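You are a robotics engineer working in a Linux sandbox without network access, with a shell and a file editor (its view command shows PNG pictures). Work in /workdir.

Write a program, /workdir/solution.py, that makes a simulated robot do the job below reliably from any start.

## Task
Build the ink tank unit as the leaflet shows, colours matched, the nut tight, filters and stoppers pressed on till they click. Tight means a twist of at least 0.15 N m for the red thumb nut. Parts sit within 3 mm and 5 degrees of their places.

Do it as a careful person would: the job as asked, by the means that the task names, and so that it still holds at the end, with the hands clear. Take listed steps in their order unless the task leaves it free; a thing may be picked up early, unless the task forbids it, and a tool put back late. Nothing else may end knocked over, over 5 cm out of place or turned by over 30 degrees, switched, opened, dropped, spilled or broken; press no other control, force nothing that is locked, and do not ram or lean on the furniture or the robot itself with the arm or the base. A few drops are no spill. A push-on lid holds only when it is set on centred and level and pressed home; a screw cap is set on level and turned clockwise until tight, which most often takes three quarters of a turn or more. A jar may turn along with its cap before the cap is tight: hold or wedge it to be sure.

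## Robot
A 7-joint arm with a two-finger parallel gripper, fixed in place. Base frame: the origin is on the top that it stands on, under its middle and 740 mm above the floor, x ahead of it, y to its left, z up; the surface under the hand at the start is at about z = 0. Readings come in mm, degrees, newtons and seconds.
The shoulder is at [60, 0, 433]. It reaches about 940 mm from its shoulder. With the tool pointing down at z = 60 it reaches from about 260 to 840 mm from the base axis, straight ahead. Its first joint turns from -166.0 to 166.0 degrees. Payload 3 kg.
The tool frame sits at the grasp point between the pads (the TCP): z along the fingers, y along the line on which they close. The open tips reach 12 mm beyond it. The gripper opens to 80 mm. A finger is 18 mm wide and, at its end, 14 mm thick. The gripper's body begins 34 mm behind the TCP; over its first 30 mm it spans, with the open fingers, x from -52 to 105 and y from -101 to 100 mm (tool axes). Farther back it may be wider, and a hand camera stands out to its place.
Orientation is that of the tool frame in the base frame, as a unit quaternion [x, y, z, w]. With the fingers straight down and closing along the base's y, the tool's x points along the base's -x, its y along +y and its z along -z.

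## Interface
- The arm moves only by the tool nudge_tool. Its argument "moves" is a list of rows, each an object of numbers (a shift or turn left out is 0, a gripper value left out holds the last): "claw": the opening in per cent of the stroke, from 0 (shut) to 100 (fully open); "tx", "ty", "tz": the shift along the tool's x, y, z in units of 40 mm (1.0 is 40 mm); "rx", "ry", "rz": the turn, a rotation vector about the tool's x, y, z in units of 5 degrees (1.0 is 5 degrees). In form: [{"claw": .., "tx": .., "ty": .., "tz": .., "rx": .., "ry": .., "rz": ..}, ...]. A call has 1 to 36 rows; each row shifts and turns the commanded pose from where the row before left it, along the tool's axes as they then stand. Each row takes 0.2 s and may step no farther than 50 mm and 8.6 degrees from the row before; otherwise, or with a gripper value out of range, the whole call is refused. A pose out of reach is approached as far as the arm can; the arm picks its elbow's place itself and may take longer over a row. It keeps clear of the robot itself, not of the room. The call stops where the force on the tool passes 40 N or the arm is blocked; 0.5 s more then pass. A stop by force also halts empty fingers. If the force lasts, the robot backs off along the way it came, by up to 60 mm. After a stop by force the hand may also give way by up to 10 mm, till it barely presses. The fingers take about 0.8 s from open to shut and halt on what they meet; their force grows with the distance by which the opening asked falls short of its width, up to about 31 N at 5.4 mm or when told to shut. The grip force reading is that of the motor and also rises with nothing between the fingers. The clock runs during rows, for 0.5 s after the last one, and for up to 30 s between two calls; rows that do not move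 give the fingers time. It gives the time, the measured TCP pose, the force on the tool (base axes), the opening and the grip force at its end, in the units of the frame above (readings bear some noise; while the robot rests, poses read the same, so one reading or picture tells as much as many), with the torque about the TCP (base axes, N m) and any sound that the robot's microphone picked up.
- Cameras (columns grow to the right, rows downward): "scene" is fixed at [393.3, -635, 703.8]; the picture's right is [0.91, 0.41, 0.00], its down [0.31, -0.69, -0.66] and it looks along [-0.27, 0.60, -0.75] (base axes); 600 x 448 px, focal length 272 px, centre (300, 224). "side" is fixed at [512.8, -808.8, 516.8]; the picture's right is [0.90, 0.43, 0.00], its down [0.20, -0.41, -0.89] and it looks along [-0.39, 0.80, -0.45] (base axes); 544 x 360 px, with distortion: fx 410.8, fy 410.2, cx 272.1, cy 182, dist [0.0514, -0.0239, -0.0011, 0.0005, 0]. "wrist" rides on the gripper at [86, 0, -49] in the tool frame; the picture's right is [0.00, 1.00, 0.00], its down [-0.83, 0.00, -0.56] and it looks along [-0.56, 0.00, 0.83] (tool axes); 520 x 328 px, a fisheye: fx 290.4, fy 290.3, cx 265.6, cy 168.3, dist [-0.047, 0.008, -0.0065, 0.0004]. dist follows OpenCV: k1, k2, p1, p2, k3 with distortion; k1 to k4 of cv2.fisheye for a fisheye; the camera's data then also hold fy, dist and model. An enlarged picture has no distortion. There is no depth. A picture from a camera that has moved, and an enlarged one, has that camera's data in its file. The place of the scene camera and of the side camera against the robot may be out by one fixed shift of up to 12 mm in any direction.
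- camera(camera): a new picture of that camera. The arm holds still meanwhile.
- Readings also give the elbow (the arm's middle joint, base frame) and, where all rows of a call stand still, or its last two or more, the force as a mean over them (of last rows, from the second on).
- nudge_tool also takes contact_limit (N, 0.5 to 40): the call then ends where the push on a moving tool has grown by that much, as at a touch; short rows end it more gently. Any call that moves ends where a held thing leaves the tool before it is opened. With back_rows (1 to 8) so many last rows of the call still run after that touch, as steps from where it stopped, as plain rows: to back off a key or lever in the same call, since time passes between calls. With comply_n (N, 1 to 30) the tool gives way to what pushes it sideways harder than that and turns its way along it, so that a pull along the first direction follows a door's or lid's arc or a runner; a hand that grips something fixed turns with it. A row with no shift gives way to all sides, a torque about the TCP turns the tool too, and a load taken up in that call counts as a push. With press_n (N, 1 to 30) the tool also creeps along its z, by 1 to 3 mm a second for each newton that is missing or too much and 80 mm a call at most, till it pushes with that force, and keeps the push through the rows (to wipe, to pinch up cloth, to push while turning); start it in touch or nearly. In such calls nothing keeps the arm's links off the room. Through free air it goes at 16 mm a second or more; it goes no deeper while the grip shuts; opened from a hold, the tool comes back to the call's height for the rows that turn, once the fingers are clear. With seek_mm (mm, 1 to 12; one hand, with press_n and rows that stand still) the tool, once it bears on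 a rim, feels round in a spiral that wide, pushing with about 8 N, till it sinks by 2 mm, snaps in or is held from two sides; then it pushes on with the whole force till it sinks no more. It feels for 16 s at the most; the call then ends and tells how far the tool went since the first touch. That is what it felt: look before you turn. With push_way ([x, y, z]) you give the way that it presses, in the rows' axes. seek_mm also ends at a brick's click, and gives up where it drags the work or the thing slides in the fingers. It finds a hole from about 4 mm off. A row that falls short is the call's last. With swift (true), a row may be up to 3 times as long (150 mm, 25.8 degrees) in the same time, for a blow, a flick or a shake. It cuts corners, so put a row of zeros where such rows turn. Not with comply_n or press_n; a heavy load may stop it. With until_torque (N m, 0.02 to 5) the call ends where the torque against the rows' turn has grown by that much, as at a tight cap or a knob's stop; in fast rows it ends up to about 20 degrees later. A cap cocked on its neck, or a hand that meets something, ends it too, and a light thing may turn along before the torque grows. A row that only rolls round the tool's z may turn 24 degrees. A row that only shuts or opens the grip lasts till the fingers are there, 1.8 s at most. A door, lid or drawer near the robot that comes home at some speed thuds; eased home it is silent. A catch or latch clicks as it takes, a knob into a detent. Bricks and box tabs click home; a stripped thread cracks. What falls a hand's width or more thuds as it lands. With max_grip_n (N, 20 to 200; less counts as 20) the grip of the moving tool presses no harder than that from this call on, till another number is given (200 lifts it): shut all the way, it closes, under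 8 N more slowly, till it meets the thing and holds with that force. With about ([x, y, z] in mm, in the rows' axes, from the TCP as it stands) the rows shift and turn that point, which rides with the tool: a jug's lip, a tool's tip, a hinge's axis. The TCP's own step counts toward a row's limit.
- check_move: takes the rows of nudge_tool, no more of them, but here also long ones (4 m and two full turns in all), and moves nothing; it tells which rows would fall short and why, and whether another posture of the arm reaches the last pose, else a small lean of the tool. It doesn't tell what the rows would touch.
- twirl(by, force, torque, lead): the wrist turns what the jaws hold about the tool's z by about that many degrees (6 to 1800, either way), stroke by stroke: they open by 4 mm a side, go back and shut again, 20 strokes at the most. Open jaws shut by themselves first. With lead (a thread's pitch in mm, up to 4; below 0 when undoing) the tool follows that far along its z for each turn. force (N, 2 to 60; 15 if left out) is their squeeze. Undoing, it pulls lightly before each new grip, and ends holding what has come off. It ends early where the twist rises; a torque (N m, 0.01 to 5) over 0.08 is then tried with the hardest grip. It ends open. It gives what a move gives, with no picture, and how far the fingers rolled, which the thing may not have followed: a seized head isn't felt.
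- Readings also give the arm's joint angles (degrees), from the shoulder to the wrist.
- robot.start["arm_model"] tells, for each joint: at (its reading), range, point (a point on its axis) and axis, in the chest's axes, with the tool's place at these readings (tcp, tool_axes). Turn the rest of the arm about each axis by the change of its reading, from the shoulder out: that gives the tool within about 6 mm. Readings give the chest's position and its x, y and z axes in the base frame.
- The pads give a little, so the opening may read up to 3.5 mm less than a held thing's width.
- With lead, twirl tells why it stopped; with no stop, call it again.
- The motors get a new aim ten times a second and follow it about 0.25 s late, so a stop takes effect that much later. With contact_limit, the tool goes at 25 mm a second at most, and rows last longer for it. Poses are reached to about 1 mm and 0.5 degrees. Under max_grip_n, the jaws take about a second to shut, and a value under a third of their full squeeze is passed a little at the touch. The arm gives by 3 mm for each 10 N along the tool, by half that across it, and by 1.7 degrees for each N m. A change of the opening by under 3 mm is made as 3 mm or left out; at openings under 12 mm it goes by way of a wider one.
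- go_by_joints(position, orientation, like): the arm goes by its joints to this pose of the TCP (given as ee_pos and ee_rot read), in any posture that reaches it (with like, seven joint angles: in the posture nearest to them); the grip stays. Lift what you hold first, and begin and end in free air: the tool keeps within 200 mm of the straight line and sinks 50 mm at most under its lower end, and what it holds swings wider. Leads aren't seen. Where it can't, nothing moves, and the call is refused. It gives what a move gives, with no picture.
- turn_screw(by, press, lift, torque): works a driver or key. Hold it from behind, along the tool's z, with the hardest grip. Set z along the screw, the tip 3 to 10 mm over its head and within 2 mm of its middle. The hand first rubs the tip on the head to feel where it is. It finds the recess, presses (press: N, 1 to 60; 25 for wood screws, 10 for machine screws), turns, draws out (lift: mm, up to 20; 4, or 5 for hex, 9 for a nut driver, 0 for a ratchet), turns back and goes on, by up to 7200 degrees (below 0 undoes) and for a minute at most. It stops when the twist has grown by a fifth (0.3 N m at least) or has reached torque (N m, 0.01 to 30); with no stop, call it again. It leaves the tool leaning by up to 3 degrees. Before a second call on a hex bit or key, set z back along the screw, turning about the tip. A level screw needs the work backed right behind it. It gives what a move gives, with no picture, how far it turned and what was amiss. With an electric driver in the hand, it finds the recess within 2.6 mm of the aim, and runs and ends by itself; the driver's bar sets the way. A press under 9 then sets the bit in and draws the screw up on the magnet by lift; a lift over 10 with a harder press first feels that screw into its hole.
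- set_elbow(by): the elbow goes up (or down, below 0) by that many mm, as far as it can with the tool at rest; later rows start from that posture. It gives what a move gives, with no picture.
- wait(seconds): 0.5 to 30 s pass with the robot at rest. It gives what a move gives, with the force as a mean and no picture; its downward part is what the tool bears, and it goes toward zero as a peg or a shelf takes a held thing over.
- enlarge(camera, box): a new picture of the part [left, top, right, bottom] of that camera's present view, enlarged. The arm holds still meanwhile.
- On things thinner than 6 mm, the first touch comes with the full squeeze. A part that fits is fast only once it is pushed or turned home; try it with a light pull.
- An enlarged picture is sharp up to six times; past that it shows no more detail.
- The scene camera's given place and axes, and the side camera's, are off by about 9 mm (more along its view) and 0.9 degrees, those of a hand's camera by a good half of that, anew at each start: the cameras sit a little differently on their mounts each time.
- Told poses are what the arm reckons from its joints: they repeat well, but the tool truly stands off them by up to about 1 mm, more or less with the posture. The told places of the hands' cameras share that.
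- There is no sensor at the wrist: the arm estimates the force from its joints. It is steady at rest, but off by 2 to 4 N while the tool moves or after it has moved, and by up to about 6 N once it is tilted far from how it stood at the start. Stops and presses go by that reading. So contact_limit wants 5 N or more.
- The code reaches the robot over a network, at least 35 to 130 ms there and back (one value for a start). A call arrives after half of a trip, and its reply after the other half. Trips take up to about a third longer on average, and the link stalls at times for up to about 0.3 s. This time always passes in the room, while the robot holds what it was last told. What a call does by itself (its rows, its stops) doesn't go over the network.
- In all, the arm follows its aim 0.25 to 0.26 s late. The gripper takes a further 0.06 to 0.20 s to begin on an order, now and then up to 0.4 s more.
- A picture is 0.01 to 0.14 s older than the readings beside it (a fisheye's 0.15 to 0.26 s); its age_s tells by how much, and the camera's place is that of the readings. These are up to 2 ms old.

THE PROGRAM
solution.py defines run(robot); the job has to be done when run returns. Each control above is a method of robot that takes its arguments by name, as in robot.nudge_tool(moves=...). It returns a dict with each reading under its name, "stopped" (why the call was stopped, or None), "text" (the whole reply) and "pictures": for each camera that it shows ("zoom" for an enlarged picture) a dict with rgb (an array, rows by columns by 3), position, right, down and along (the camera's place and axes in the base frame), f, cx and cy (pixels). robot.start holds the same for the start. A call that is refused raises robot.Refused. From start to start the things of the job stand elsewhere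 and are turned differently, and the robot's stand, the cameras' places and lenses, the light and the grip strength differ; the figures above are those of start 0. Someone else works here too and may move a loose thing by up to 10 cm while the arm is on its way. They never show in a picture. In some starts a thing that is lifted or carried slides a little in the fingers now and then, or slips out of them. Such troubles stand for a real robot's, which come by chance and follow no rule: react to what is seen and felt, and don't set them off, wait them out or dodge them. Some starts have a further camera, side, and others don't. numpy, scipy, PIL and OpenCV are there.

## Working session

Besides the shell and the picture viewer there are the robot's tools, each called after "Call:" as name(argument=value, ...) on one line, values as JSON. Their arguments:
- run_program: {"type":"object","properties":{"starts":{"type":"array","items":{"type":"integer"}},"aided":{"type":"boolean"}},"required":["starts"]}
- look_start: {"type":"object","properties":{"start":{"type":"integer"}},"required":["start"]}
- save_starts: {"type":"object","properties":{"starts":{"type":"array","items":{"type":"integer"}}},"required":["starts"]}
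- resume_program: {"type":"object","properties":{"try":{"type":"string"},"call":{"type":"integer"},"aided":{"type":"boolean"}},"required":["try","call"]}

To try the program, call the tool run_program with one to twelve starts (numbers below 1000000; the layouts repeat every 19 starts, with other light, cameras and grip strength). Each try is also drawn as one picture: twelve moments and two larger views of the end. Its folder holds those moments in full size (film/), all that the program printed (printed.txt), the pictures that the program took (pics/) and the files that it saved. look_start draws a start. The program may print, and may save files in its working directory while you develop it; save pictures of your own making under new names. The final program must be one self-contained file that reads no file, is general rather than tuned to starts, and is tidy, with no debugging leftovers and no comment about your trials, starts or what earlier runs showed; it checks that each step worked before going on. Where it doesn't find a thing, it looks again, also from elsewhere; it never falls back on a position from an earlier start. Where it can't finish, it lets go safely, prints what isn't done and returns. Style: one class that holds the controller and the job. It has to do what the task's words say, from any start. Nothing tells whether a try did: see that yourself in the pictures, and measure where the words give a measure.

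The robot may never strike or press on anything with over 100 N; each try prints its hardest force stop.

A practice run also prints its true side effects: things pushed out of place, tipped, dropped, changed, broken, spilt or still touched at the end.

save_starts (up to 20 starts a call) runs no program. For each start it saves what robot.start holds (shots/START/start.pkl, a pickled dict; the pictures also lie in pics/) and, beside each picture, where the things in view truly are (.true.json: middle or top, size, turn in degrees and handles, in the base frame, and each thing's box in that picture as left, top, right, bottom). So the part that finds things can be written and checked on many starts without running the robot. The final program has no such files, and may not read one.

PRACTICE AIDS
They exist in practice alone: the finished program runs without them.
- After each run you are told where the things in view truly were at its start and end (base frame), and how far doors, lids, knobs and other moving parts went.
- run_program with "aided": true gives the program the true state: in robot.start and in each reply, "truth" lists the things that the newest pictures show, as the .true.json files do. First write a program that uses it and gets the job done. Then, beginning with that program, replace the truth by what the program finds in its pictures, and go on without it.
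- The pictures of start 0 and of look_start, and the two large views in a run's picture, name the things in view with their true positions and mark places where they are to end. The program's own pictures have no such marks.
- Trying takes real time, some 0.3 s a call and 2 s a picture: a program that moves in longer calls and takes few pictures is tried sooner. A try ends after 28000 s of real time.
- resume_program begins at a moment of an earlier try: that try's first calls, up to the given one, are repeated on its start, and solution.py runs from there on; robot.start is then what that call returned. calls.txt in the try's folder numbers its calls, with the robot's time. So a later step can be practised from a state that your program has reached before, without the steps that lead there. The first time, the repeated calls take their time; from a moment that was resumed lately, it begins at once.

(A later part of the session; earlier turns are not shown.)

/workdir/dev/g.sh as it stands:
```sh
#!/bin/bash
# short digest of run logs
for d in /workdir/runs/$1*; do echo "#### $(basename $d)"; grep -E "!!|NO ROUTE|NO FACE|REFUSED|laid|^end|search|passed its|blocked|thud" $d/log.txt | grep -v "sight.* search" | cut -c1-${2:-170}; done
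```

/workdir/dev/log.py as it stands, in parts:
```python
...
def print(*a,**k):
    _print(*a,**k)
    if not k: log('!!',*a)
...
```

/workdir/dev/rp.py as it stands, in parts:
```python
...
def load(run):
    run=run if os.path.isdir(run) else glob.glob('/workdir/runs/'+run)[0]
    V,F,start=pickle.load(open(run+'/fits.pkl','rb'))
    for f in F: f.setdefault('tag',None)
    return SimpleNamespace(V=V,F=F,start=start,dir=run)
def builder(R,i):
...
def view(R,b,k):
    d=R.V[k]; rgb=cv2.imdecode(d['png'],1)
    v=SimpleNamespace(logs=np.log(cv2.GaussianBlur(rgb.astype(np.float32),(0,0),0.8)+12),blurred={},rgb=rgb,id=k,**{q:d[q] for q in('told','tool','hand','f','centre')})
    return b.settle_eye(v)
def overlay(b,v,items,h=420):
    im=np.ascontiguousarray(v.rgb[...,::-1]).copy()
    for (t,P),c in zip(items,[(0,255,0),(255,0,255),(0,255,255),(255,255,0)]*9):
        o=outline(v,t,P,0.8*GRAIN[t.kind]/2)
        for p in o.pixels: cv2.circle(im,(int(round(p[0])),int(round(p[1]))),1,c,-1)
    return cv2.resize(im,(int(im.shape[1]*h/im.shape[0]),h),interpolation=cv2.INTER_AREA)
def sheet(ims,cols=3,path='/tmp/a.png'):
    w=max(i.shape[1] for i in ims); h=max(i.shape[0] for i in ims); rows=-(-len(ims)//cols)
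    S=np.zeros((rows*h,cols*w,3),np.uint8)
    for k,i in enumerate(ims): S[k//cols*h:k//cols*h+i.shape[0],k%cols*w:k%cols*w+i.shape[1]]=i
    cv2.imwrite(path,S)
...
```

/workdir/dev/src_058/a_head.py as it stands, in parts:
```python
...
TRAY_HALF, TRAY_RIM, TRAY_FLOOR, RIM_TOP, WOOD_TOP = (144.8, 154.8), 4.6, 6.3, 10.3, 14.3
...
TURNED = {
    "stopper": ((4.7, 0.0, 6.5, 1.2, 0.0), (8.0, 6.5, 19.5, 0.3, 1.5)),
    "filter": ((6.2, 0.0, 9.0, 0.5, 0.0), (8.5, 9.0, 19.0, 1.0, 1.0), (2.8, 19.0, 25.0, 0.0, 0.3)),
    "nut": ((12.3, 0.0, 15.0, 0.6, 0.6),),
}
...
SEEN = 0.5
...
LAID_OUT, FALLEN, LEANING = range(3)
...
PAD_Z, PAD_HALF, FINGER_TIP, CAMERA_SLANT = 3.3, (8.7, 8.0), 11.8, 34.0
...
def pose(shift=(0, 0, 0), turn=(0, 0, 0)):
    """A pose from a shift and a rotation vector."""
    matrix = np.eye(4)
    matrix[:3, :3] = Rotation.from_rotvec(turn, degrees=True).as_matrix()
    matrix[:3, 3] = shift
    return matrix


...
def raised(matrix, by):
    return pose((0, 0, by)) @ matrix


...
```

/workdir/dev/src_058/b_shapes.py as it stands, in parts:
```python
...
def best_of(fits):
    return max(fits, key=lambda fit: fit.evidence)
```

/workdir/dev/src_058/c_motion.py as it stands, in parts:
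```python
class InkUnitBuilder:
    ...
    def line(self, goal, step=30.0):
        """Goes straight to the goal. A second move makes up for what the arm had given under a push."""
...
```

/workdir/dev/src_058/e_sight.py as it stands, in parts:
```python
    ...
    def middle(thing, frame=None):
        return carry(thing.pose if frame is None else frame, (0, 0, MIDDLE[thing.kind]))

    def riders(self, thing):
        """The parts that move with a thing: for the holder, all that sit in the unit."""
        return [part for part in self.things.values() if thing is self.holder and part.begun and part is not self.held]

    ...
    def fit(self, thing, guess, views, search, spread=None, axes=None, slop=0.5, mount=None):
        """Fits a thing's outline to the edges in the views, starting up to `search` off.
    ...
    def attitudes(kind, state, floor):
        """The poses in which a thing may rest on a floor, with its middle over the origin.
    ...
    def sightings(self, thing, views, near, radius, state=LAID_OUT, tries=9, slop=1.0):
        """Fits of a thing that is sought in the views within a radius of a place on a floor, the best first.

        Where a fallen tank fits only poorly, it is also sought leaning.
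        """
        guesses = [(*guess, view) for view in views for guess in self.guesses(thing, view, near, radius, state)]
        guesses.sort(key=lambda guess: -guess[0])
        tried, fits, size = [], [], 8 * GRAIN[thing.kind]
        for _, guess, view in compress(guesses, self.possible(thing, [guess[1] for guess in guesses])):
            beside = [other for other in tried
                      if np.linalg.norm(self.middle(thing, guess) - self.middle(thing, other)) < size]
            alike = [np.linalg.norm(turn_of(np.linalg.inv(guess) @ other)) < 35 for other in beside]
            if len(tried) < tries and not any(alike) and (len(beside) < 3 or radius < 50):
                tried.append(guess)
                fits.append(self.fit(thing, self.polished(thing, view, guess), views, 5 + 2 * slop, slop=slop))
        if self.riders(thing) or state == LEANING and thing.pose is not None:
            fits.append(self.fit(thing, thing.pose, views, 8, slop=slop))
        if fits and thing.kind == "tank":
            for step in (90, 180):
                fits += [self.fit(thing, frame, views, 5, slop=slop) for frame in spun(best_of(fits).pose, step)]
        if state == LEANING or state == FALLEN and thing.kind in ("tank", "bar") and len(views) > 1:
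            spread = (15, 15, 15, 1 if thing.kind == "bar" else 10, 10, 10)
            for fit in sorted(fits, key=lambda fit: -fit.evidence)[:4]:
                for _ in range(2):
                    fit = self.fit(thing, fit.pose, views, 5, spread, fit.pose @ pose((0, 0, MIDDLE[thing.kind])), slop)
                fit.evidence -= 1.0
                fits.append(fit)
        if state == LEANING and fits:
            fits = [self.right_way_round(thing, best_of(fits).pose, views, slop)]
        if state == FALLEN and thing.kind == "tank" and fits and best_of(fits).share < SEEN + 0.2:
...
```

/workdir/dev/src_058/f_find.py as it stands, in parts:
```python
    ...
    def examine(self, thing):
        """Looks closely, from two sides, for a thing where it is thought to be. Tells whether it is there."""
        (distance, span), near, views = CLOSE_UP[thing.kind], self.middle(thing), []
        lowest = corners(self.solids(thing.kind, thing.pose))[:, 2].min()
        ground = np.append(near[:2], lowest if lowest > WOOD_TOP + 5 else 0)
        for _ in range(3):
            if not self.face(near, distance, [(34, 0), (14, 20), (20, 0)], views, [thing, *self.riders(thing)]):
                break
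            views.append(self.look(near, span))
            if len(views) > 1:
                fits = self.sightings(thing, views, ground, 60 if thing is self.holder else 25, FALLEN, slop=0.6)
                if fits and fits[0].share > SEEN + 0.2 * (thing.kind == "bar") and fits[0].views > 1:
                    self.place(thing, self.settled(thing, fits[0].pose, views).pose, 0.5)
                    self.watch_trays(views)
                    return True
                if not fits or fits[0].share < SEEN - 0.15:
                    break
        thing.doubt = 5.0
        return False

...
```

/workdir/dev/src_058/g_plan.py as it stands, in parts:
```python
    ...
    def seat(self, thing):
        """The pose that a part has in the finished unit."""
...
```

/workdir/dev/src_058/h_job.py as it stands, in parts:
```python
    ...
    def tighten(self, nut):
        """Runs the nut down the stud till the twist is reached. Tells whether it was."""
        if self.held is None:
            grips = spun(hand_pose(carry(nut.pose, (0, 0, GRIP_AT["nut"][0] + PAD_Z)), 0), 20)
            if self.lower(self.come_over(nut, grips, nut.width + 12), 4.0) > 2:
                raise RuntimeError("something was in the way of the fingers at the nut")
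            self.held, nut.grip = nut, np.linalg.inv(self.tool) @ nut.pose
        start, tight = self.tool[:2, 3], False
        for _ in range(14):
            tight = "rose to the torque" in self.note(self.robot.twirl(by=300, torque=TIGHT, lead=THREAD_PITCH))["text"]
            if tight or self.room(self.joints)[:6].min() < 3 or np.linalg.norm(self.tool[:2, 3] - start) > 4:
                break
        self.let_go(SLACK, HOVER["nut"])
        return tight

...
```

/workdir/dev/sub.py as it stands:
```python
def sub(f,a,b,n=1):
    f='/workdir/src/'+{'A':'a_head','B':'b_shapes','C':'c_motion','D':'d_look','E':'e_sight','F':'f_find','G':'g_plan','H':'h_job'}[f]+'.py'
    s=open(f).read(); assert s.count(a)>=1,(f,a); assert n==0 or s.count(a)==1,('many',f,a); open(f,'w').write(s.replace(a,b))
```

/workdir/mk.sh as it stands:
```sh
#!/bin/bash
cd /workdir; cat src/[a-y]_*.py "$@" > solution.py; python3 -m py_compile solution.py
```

```bash
cd /workdir; python3 - <<'E'
import sys; sys.path.insert(0,'dev')
from sub import sub
sub('F','''        ground = np.append(near[:2], lowest if lowest > WOOD_TOP + 5 else 0)
''','''        ground = np.append(near[:2], lowest if lowest > WOOD_TOP + 5 else 0)
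        radius, tries = 60 if thing is self.holder else 25, 24 if thing.kind in TURNED else 9
        enough = SEEN + 0.2 * (thing.kind == "bar") - 0.01 * len(self.riders(thing))
''')
sub('F','''ground, 60 if thing is self.holder else 25, FALLEN, slop=0.6)
                if fits and fits[0].share > SEEN + 0.2 * (thing.kind == "bar") and fits[0].views > 1:''','''ground, radius, FALLEN, tries, slop=0.6)
                if fits and fits[0].share > enough and fits[0].views > 1:''')
sub('H','''        """Runs the nut down the stud till the twist is reached. Tells whether it was."""''',
'''        """Runs the nut down the stud till the twist is reached. Tells whether it was.

        Between twirls the hand goes back to a height at which the fingers bite well and keep off the bar.
        """''')
sub('H','''        start, tight = self.tool[:2, 3], False
''','''        start, height, tight = self.tool[:2, 3], self.seat(nut)[2, 3] + FINGER_TIP + 7, False
''')
sub('H','''self.tool[:2, 3] - start) > 4:
                break
''','''self.tool[:2, 3] - start) > 4:
                break
            self.line(raised(self.tool, height - self.tool[2, 3]))
''')
E
cat > /tmp/u2.py <<'E'
import sys,re; sys.path.insert(0,'/workdir/dev')
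from rp import *
for d in sorted(glob.glob('/workdir/runs/058*')+glob.glob('/workdir/runs/049*')):
    ids=[(int(m[1]),float(m[3])) for m in re.finditer(r"sight(\d+) examine \w+ (stopper|filter|nut) \['([-0-9.]+)/",open(d+'/log.txt').read()) if 0.25<float(m[3])<0.72]
    if not ids: continue
    R=load(d)
    for i,s in ids:
        f=R.F[i]; b=builder(R,i); t=b.things[f['name']]
        V=[view(R,b,k) for k in f['views']]
        F=b.sightings(t,V,*f['args'][:2],1,tries=24,slop=0.6)
        print(d[-12:],i,t.name,s,'->',[('%.2f'%x.share,x.pose[:3,2].round(1).tolist()) for x in F[:2]])
E
python3 /tmp/u2.py
```

```text
049_start105 391 cyan stopper 0.56 -> [('0.95', [1.0, -0.0, 0.0]), ('0.57', [0.8, -0.0, 0.6])]
049_start106 352 magenta filter 0.71 -> [('0.69', [0.5, -0.8, -0.4]), ('0.64', [0.5, -0.8, -0.4])]
049_start109 694 magenta stopper 0.42 -> [('0.39', [0.2, 0.9, 0.4]), ('0.35', [-0.1, -0.1, -1.0])]
049_start109 695 magenta stopper 0.48 -> [('0.48', [0.0, 0.0, 1.0]), ('0.40', [-0.1, -0.1, -1.0])]
049_start109 699 magenta stopper 0.27 -> [('0.37', [-0.7, -0.7, -0.0]), ('0.26', [-0.5, 0.5, 0.6])]
049_start109 704 magenta stopper 0.39 -> [('0.40', [-0.1, 0.0, 1.0]), ('0.29', [-1.0, -0.2, 0.0])]
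049_start109 705 magenta stopper 0.49 -> [('0.50', [0.0, 0.0, 1.0]), ('0.32', [0.0, -0.2, -1.0])]
049_start109 706 magenta stopper 0.29 -> [('0.31', [0.3, -0.9, 0.4]), ('0.31', [-0.3, 0.8, -0.5])]
049_start109 716 magenta stopper 0.28 -> [('0.29', [0.0, 0.1, 1.0]), ('0.22', [-0.7, -0.7, 0.0])]
049_start109 717 magenta stopper 0.33 -> [('0.36', [-0.6, -0.5, -0.6]), ('0.35', [0.8, -0.4, 0.4])]
049_start109 726 magenta stopper 0.29 -> [('0.33', [-0.5, 0.4, -0.8]), ('0.27', [-0.7, -0.7, 0.2])]
049_start109 727 magenta stopper 0.4 -> [('0.41', [0.0, 0.0, 1.0]), ('0.40', [-0.0, -0.1, -1.0])]
049_start109 728 magenta stopper 0.55 -> [('0.57', [0.0, -0.0, 1.0]), ('0.44', [-0.1, -0.0, -1.0])]
049_start109 743 magenta stopper 0.41 -> [('0.42', [-0.1, -0.0, -1.0]), ('0.40', [0.1, 0.0, 1.0])]
049_start109 744 magenta stopper 0.53 -> [('0.52', [0.0, 0.0, 1.0]), ('0.39', [-0.1, -0.0, -1.0])]
049_start111 46 black stopper 0.59 -> [('0.61', [0.1, 0.9, -0.4]), ('0.57', [-0.1, 0.9, 0.4])]
049_start111 324 cyan stopper 0.57 -> [('0.58', [0.8, -0.3, 0.6]), ('0.57', [0.8, 0.0, -0.6])]
049_start111 383 black stopper 0.62 -> [('0.90', [-0.2, 1.0, 0.0]), ('0.62', [0.3, -1.0, -0.1])]
049_start118 530 black stopper 0.67 -> [('0.67', [0.2, 0.9, -0.3]), ('0.41', [0.4, 0.5, -0.7])]
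049_start118 553 black stopper 0.56 -> [('0.57', [0.8, 0.3, -0.5]), ('0.55', [0.8, -0.0, 0.6])]
049_start119 362 yellow filter 0.68 -> [('0.72', [0.7, 0.7, 0.0]), ('0.40', [0.7, 0.7, 0.2])]
058_start133 340 magenta stopper 0.57 -> [('0.95', [0.9, 0.3, 0.0]), ('0.57', [0.7, 0.5, -0.4])]
058_start143 351 cyan stopper 0.59 -> [('0.94', [1.0, -0.0, 0.0]), ('0.59', [0.8, 0.3, -0.5])]
058_start143 436 cyan stopper 0.57 -> [('0.59', [0.9, 0.3, -0.4]), ('0.57', [0.8, 0.1, 0.6])]
```

```bash
cd /workdir; python3 - <<'E'
import sys; sys.path.insert(0,'dev')
from sub import sub
sub('F','''        radius, tries = 60 if thing is self.holder else 25, 24 if thing.kind in TURNED else 9
''','')
sub('F','''ground, radius, FALLEN, tries, slop=0.6)''','''ground, 60 if thing is self.holder else 25, FALLEN, slop=0.6)''')
sub('E','''        if state == LEANING or state == FALLEN and thing.kind in ("tank", "bar") and len(views) > 1:
''','''        if fits and thing.kind in TURNED and radius < 50 and best_of(fits).share < SEEN + 0.3:
            spot = pose(self.middle(thing, best_of(fits).pose) * (1, 1, 0))
            fits += [self.fit(thing, spot @ attitude, views, 5, slop=slop)
                     for attitude in self.attitudes(thing.kind, LAID_OUT, max(near[2], TRAY_FLOOR / 2))]
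        if state == LEANING or state == FALLEN and thing.kind in ("tank", "bar") and len(views) > 1:
''')
sub('E','''        Where a fallen tank fits only poorly, it is also sought leaning.
''','''        Where the fit is poor, a turned part is tried in every attitude on that spot, and a fallen tank also leaning.
''')
E
sed -i 's/,1,tries=24,slop/,1,slop/' /tmp/u2.py; python3 /tmp/u2.py
```

```text
049_start105 391 cyan stopper 0.56 -> [('0.95', [1.0, -0.0, 0.0]), ('0.95', [1.0, -0.0, 0.0])]
049_start106 352 magenta filter 0.71 -> [('0.69', [0.5, -0.8, -0.4]), ('0.64', [0.5, -0.8, -0.4])]
049_start109 694 magenta stopper 0.42 -> [('0.39', [0.2, 0.9, 0.4]), ('0.39', [0.2, 0.9, 0.4])]
049_start109 695 magenta stopper 0.48 -> [('0.48', [0.0, 0.0, 1.0]), ('0.48', [0.0, 0.0, 1.0])]
049_start109 699 magenta stopper 0.27 -> [('0.56', [0.7, -0.7, 0.2]), ('0.37', [-0.7, -0.7, -0.0])]
049_start109 704 magenta stopper 0.39 -> [('0.40', [-0.1, 0.0, 1.0]), ('0.38', [-0.0, 0.0, 1.0])]
049_start109 705 magenta stopper 0.49 -> [('0.50', [0.0, 0.0, 1.0]), ('0.46', [0.0, 0.0, 1.0])]
049_start109 706 magenta stopper 0.29 -> [('0.45', [0.0, 0.1, 1.0]), ('0.36', [-0.1, 0.1, -1.0])]
049_start109 716 magenta stopper 0.28 -> [('0.38', [-0.7, -0.7, 0.1]), ('0.32', [0.7, -0.7, 0.0])]
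049_start109 717 magenta stopper 0.33 -> [('0.34', [-0.8, 0.6, 0.2]), ('0.35', [0.8, -0.4, 0.4])]
049_start109 726 magenta stopper 0.29 -> [('0.37', [-0.9, 0.5, 0.1]), ('0.37', [-0.3, 0.2, 0.9])]
049_start109 727 magenta stopper 0.4 -> [('0.42', [0.0, 0.0, 1.0]), ('0.41', [-0.0, -0.1, -1.0])]
049_start109 728 magenta stopper 0.55 -> [('0.57', [0.0, -0.0, 1.0]), ('0.55', [0.0, -0.0, 1.0])]
049_start109 743 magenta stopper 0.41 -> [('0.42', [-0.1, -0.0, -1.0]), ('0.41', [-0.1, -0.0, -1.0])]
049_start109 744 magenta stopper 0.53 -> [('0.52', [0.0, 0.0, 1.0]), ('0.50', [0.0, 0.0, 1.0])]
049_start111 46 black stopper 0.59 -> [('0.90', [-0.2, 1.0, -0.0]), ('0.89', [-0.2, 1.0, 0.0])]
049_start111 324 cyan stopper 0.57 -> [('0.95', [1.0, -0.3, -0.0]), ('0.95', [1.0, -0.3, -0.0])]
049_start111 383 black stopper 0.62 -> [('0.90', [-0.2, 1.0, 0.0]), ('0.90', [-0.2, 1.0, 0.0])]
049_start118 530 black stopper 0.67 -> [('0.96', [0.1, 1.0, 0.0]), ('0.95', [0.1, 1.0, 0.0])]
049_start118 553 black stopper 0.56 -> [('0.96', [1.0, -0.0, 0.0]), ('0.96', [1.0, -0.0, 0.0])]
049_start119 362 yellow filter 0.68 -> [('0.72', [0.7, 0.7, 0.0]), ('0.72', [0.7, 0.7, 0.0])]
058_start133 340 magenta stopper 0.57 -> [('0.95', [0.9, 0.3, 0.0]), ('0.95', [0.9, 0.3, 0.0])]
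058_start143 351 cyan stopper 0.59 -> [('0.94', [1.0, -0.0, 0.0]), ('0.94', [1.0, -0.0, 0.0])]
058_start143 436 cyan stopper 0.57 -> [('0.94', [1.0, -0.0, 0.0]), ('0.94', [1.0, -0.0, 0.0])]
```

```bash
cd /workdir; python3 - <<'E'
import sys; sys.path.insert(0,'/workdir/dev')
from rp import *
ims=[]
R=load('049_start109')
for i in(699,728,744):
    f=R.F[i]; b=builder(R,i); t=b.things[f['name']]
    V=[view(R,b,k) for k in f['views']]
    F=b.sightings(t,V,*f['args'][:2],1,slop=0.6)
    for v in V[:2]: ims.append(overlay(b,v,[(t,F[0].pose)],330))
sheet(ims,4)
E
dev/g.sh 049_start109 | tail -22
```

```text
!! DROP magenta stopper [ 676.  -426.3  133.9] in holder [421.6 -91.3 138.3]
!! Trouble with the magenta stopper: the held thing left the tool.
  laid
!! DROP magenta stopper [ 517.  -176.5  121.5] in holder [145.7 -21.4 132.8]
   #1176 nudge_tool {} [ 523.8 -178.   132.7] F [ 1.4 -1.2  0.7] gap 22.8  heard: thud 'thud'
!! Trouble with the magenta stopper: the held thing left the tool.
  laid
!! DROP yellow stopper [ 719.2 -179.1  138. ] in holder [279.3 114.7 144.1]
   #1233 nudge_tool {} [ 713.9 -174.3  144.7] F [ 0.2 -0.2 -1.6] gap 23.2  heard: thud 'thud'
!! Trouble with the yellow stopper: the held thing left the tool.
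  laid
!! DROP black stopper [ 580.6 -443.8  141. ] in holder [ 376.2 -166.9  146.3]
   #1333 nudge_tool {} [ 582.3 -444.   145.8] F [ 1.8 -1.6 -2.1] gap 23.0  heard: thud 'thud'
!! Trouble with the black stopper: the held thing left the tool.
!! Trouble with the black stopper: the held thing left the tool.
!! Trouble with the magenta stopper: I don't see the magenta stopper on its seat.
!! Trouble with the magenta stopper: I don't find the magenta stopper.
!! Trouble with the magenta stopper: I don't see the magenta stopper on its seat.
!! SKIP magenta stopper
!! Trouble with the magenta stopper: I don't see the magenta stopper on its seat.
!! The ink tank unit is built.
end t 2753 cpu 681 calls 1701
```

View /tmp/a.png

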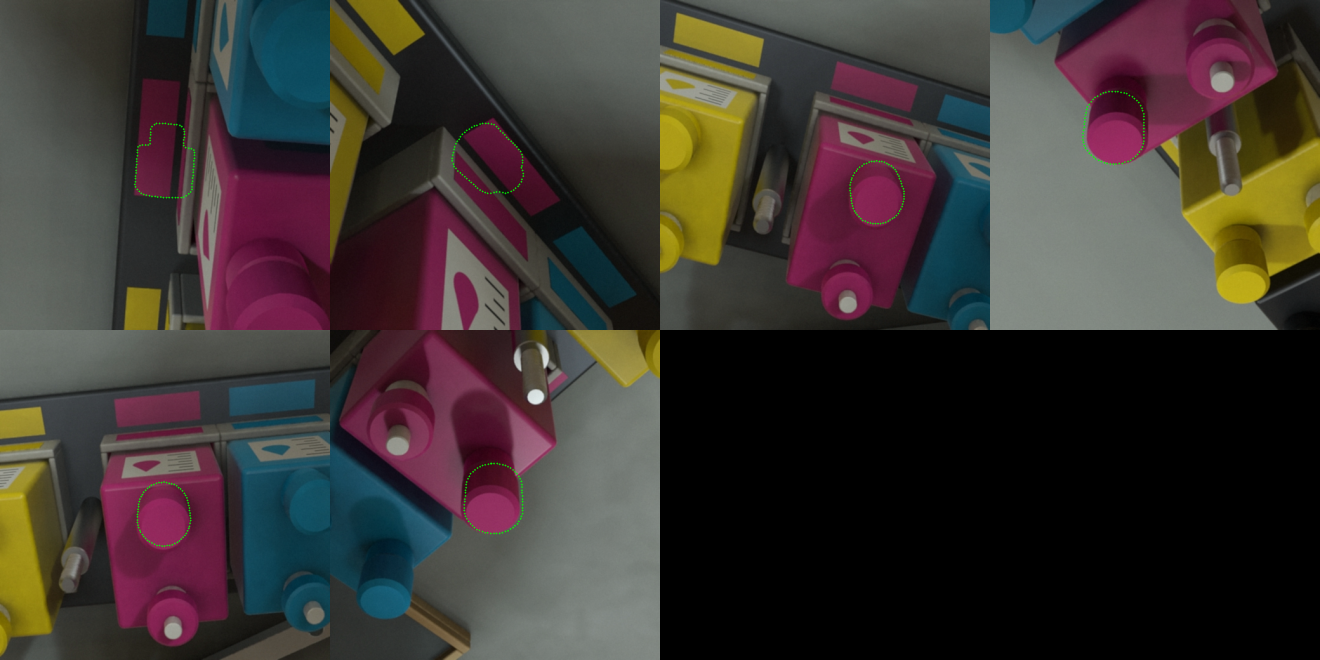

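```bash
cd /workdir; python3 - <<'E'
import sys; sys.path.insert(0,'dev')
from sub import sub
sub('E','''            fits += [self.fit(thing, spot @ attitude, views, 5, slop=slop)
                     for attitude in self.attitudes(thing.kind, LAID_OUT, max(near[2], TRAY_FLOOR / 2))]
''','''            others = [self.fit(thing, spot @ attitude, views, 5, slop=slop)
                      for attitude in self.attitudes(thing.kind, LAID_OUT, max(near[2], TRAY_FLOOR / 2))]
            fits += [fit for fit in others if fit.share > SEEN + 0.3]
''')
E
python3 /tmp/u2.py | cut -c1-90; ./mk.sh; awk 'length>120' solution.py; ./mk.sh dev/log.py
```

```text
049_start105 391 cyan stopper 0.56 -> [('0.95', [1.0, -0.0, 0.0]), ('0.95', [1.0, -0.0, 0.
049_start106 352 magenta filter 0.71 -> [('0.69', [0.5, -0.8, -0.4]), ('0.64', [0.5, -0.8,
049_start109 694 magenta stopper 0.42 -> [('0.39', [0.2, 0.9, 0.4]), ('0.35', [-0.1, -0.1,
049_start109 695 magenta stopper 0.48 -> [('0.48', [0.0, 0.0, 1.0]), ('0.32', [0.2, 0.9, 0
049_start109 699 magenta stopper 0.27 -> [('0.37', [-0.7, -0.7, -0.0]), ('0.26', [-0.5, 0.
049_start109 704 magenta stopper 0.39 -> [('0.40', [-0.1, 0.0, 1.0]), ('0.29', [-1.0, -0.2
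049_start109 705 magenta stopper 0.49 -> [('0.50', [0.0, 0.0, 1.0]), ('0.32', [0.0, -0.2, 
049_start109 706 magenta stopper 0.29 -> [('0.31', [0.3, -0.9, 0.4]), ('0.30', [-0.5, 0.9,
049_start109 716 magenta stopper 0.28 -> [('0.28', [0.7, -0.7, 0.1]), ('0.11', [-0.3, -0.6
049_start109 717 magenta stopper 0.33 -> [('0.35', [0.8, -0.4, 0.4]), ('0.32', [-0.8, 0.6,
049_start109 726 magenta stopper 0.29 -> [('0.33', [-0.5, 0.4, -0.8]), ('0.27', [-0.7, -0.
049_start109 727 magenta stopper 0.4 -> [('0.41', [0.0, 0.0, 1.0]), ('0.40', [-0.0, -0.1, 
049_start109 728 magenta stopper 0.55 -> [('0.57', [0.0, -0.0, 1.0]), ('0.44', [-0.1, -0.0
049_start109 743 magenta stopper 0.41 -> [('0.42', [-0.1, -0.0, -1.0]), ('0.40', [0.1, 0.0
049_start109 744 magenta stopper 0.53 -> [('0.52', [0.0, 0.0, 1.0]), ('0.32', [0.9, -0.0, 
049_start111 46 black stopper 0.59 -> [('0.90', [-0.2, 1.0, -0.0]), ('0.89', [-0.2, 1.0, 0
049_start111 324 cyan stopper 0.57 -> [('0.95', [1.0, -0.3, -0.0]), ('0.95', [1.0, -0.3, -
049_start111 383 black stopper 0.62 -> [('0.90', [-0.2, 1.0, 0.0]), ('0.90', [-0.2, 1.0, 0
049_start118 530 black stopper 0.67 -> [('0.96', [0.1, 1.0, 0.0]), ('0.95', [0.1, 1.0, 0.0
049_start118 553 black stopper 0.56 -> [('0.96', [1.0, -0.0, 0.0]), ('0.96', [1.0, -0.0, 0
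049_start119 362 yellow filter 0.68 -> [('0.72', [0.7, 0.7, 0.0]), ('0.40', [0.7, 0.7, 0.2
058_start133 340 magenta stopper 0.57 -> [('0.95', [0.9, 0.3, 0.0]), ('0.95', [0.9, 0.3, 0
058_start143 351 cyan stopper 0.59 -> [('0.94', [1.0, -0.0, 0.0]), ('0.94', [1.0, -0.0, 0.
058_start143 436 cyan stopper 0.57 -> [('0.94', [1.0, -0.0, 0.0]), ('0.94', [1.0, -0.0, 0.
```

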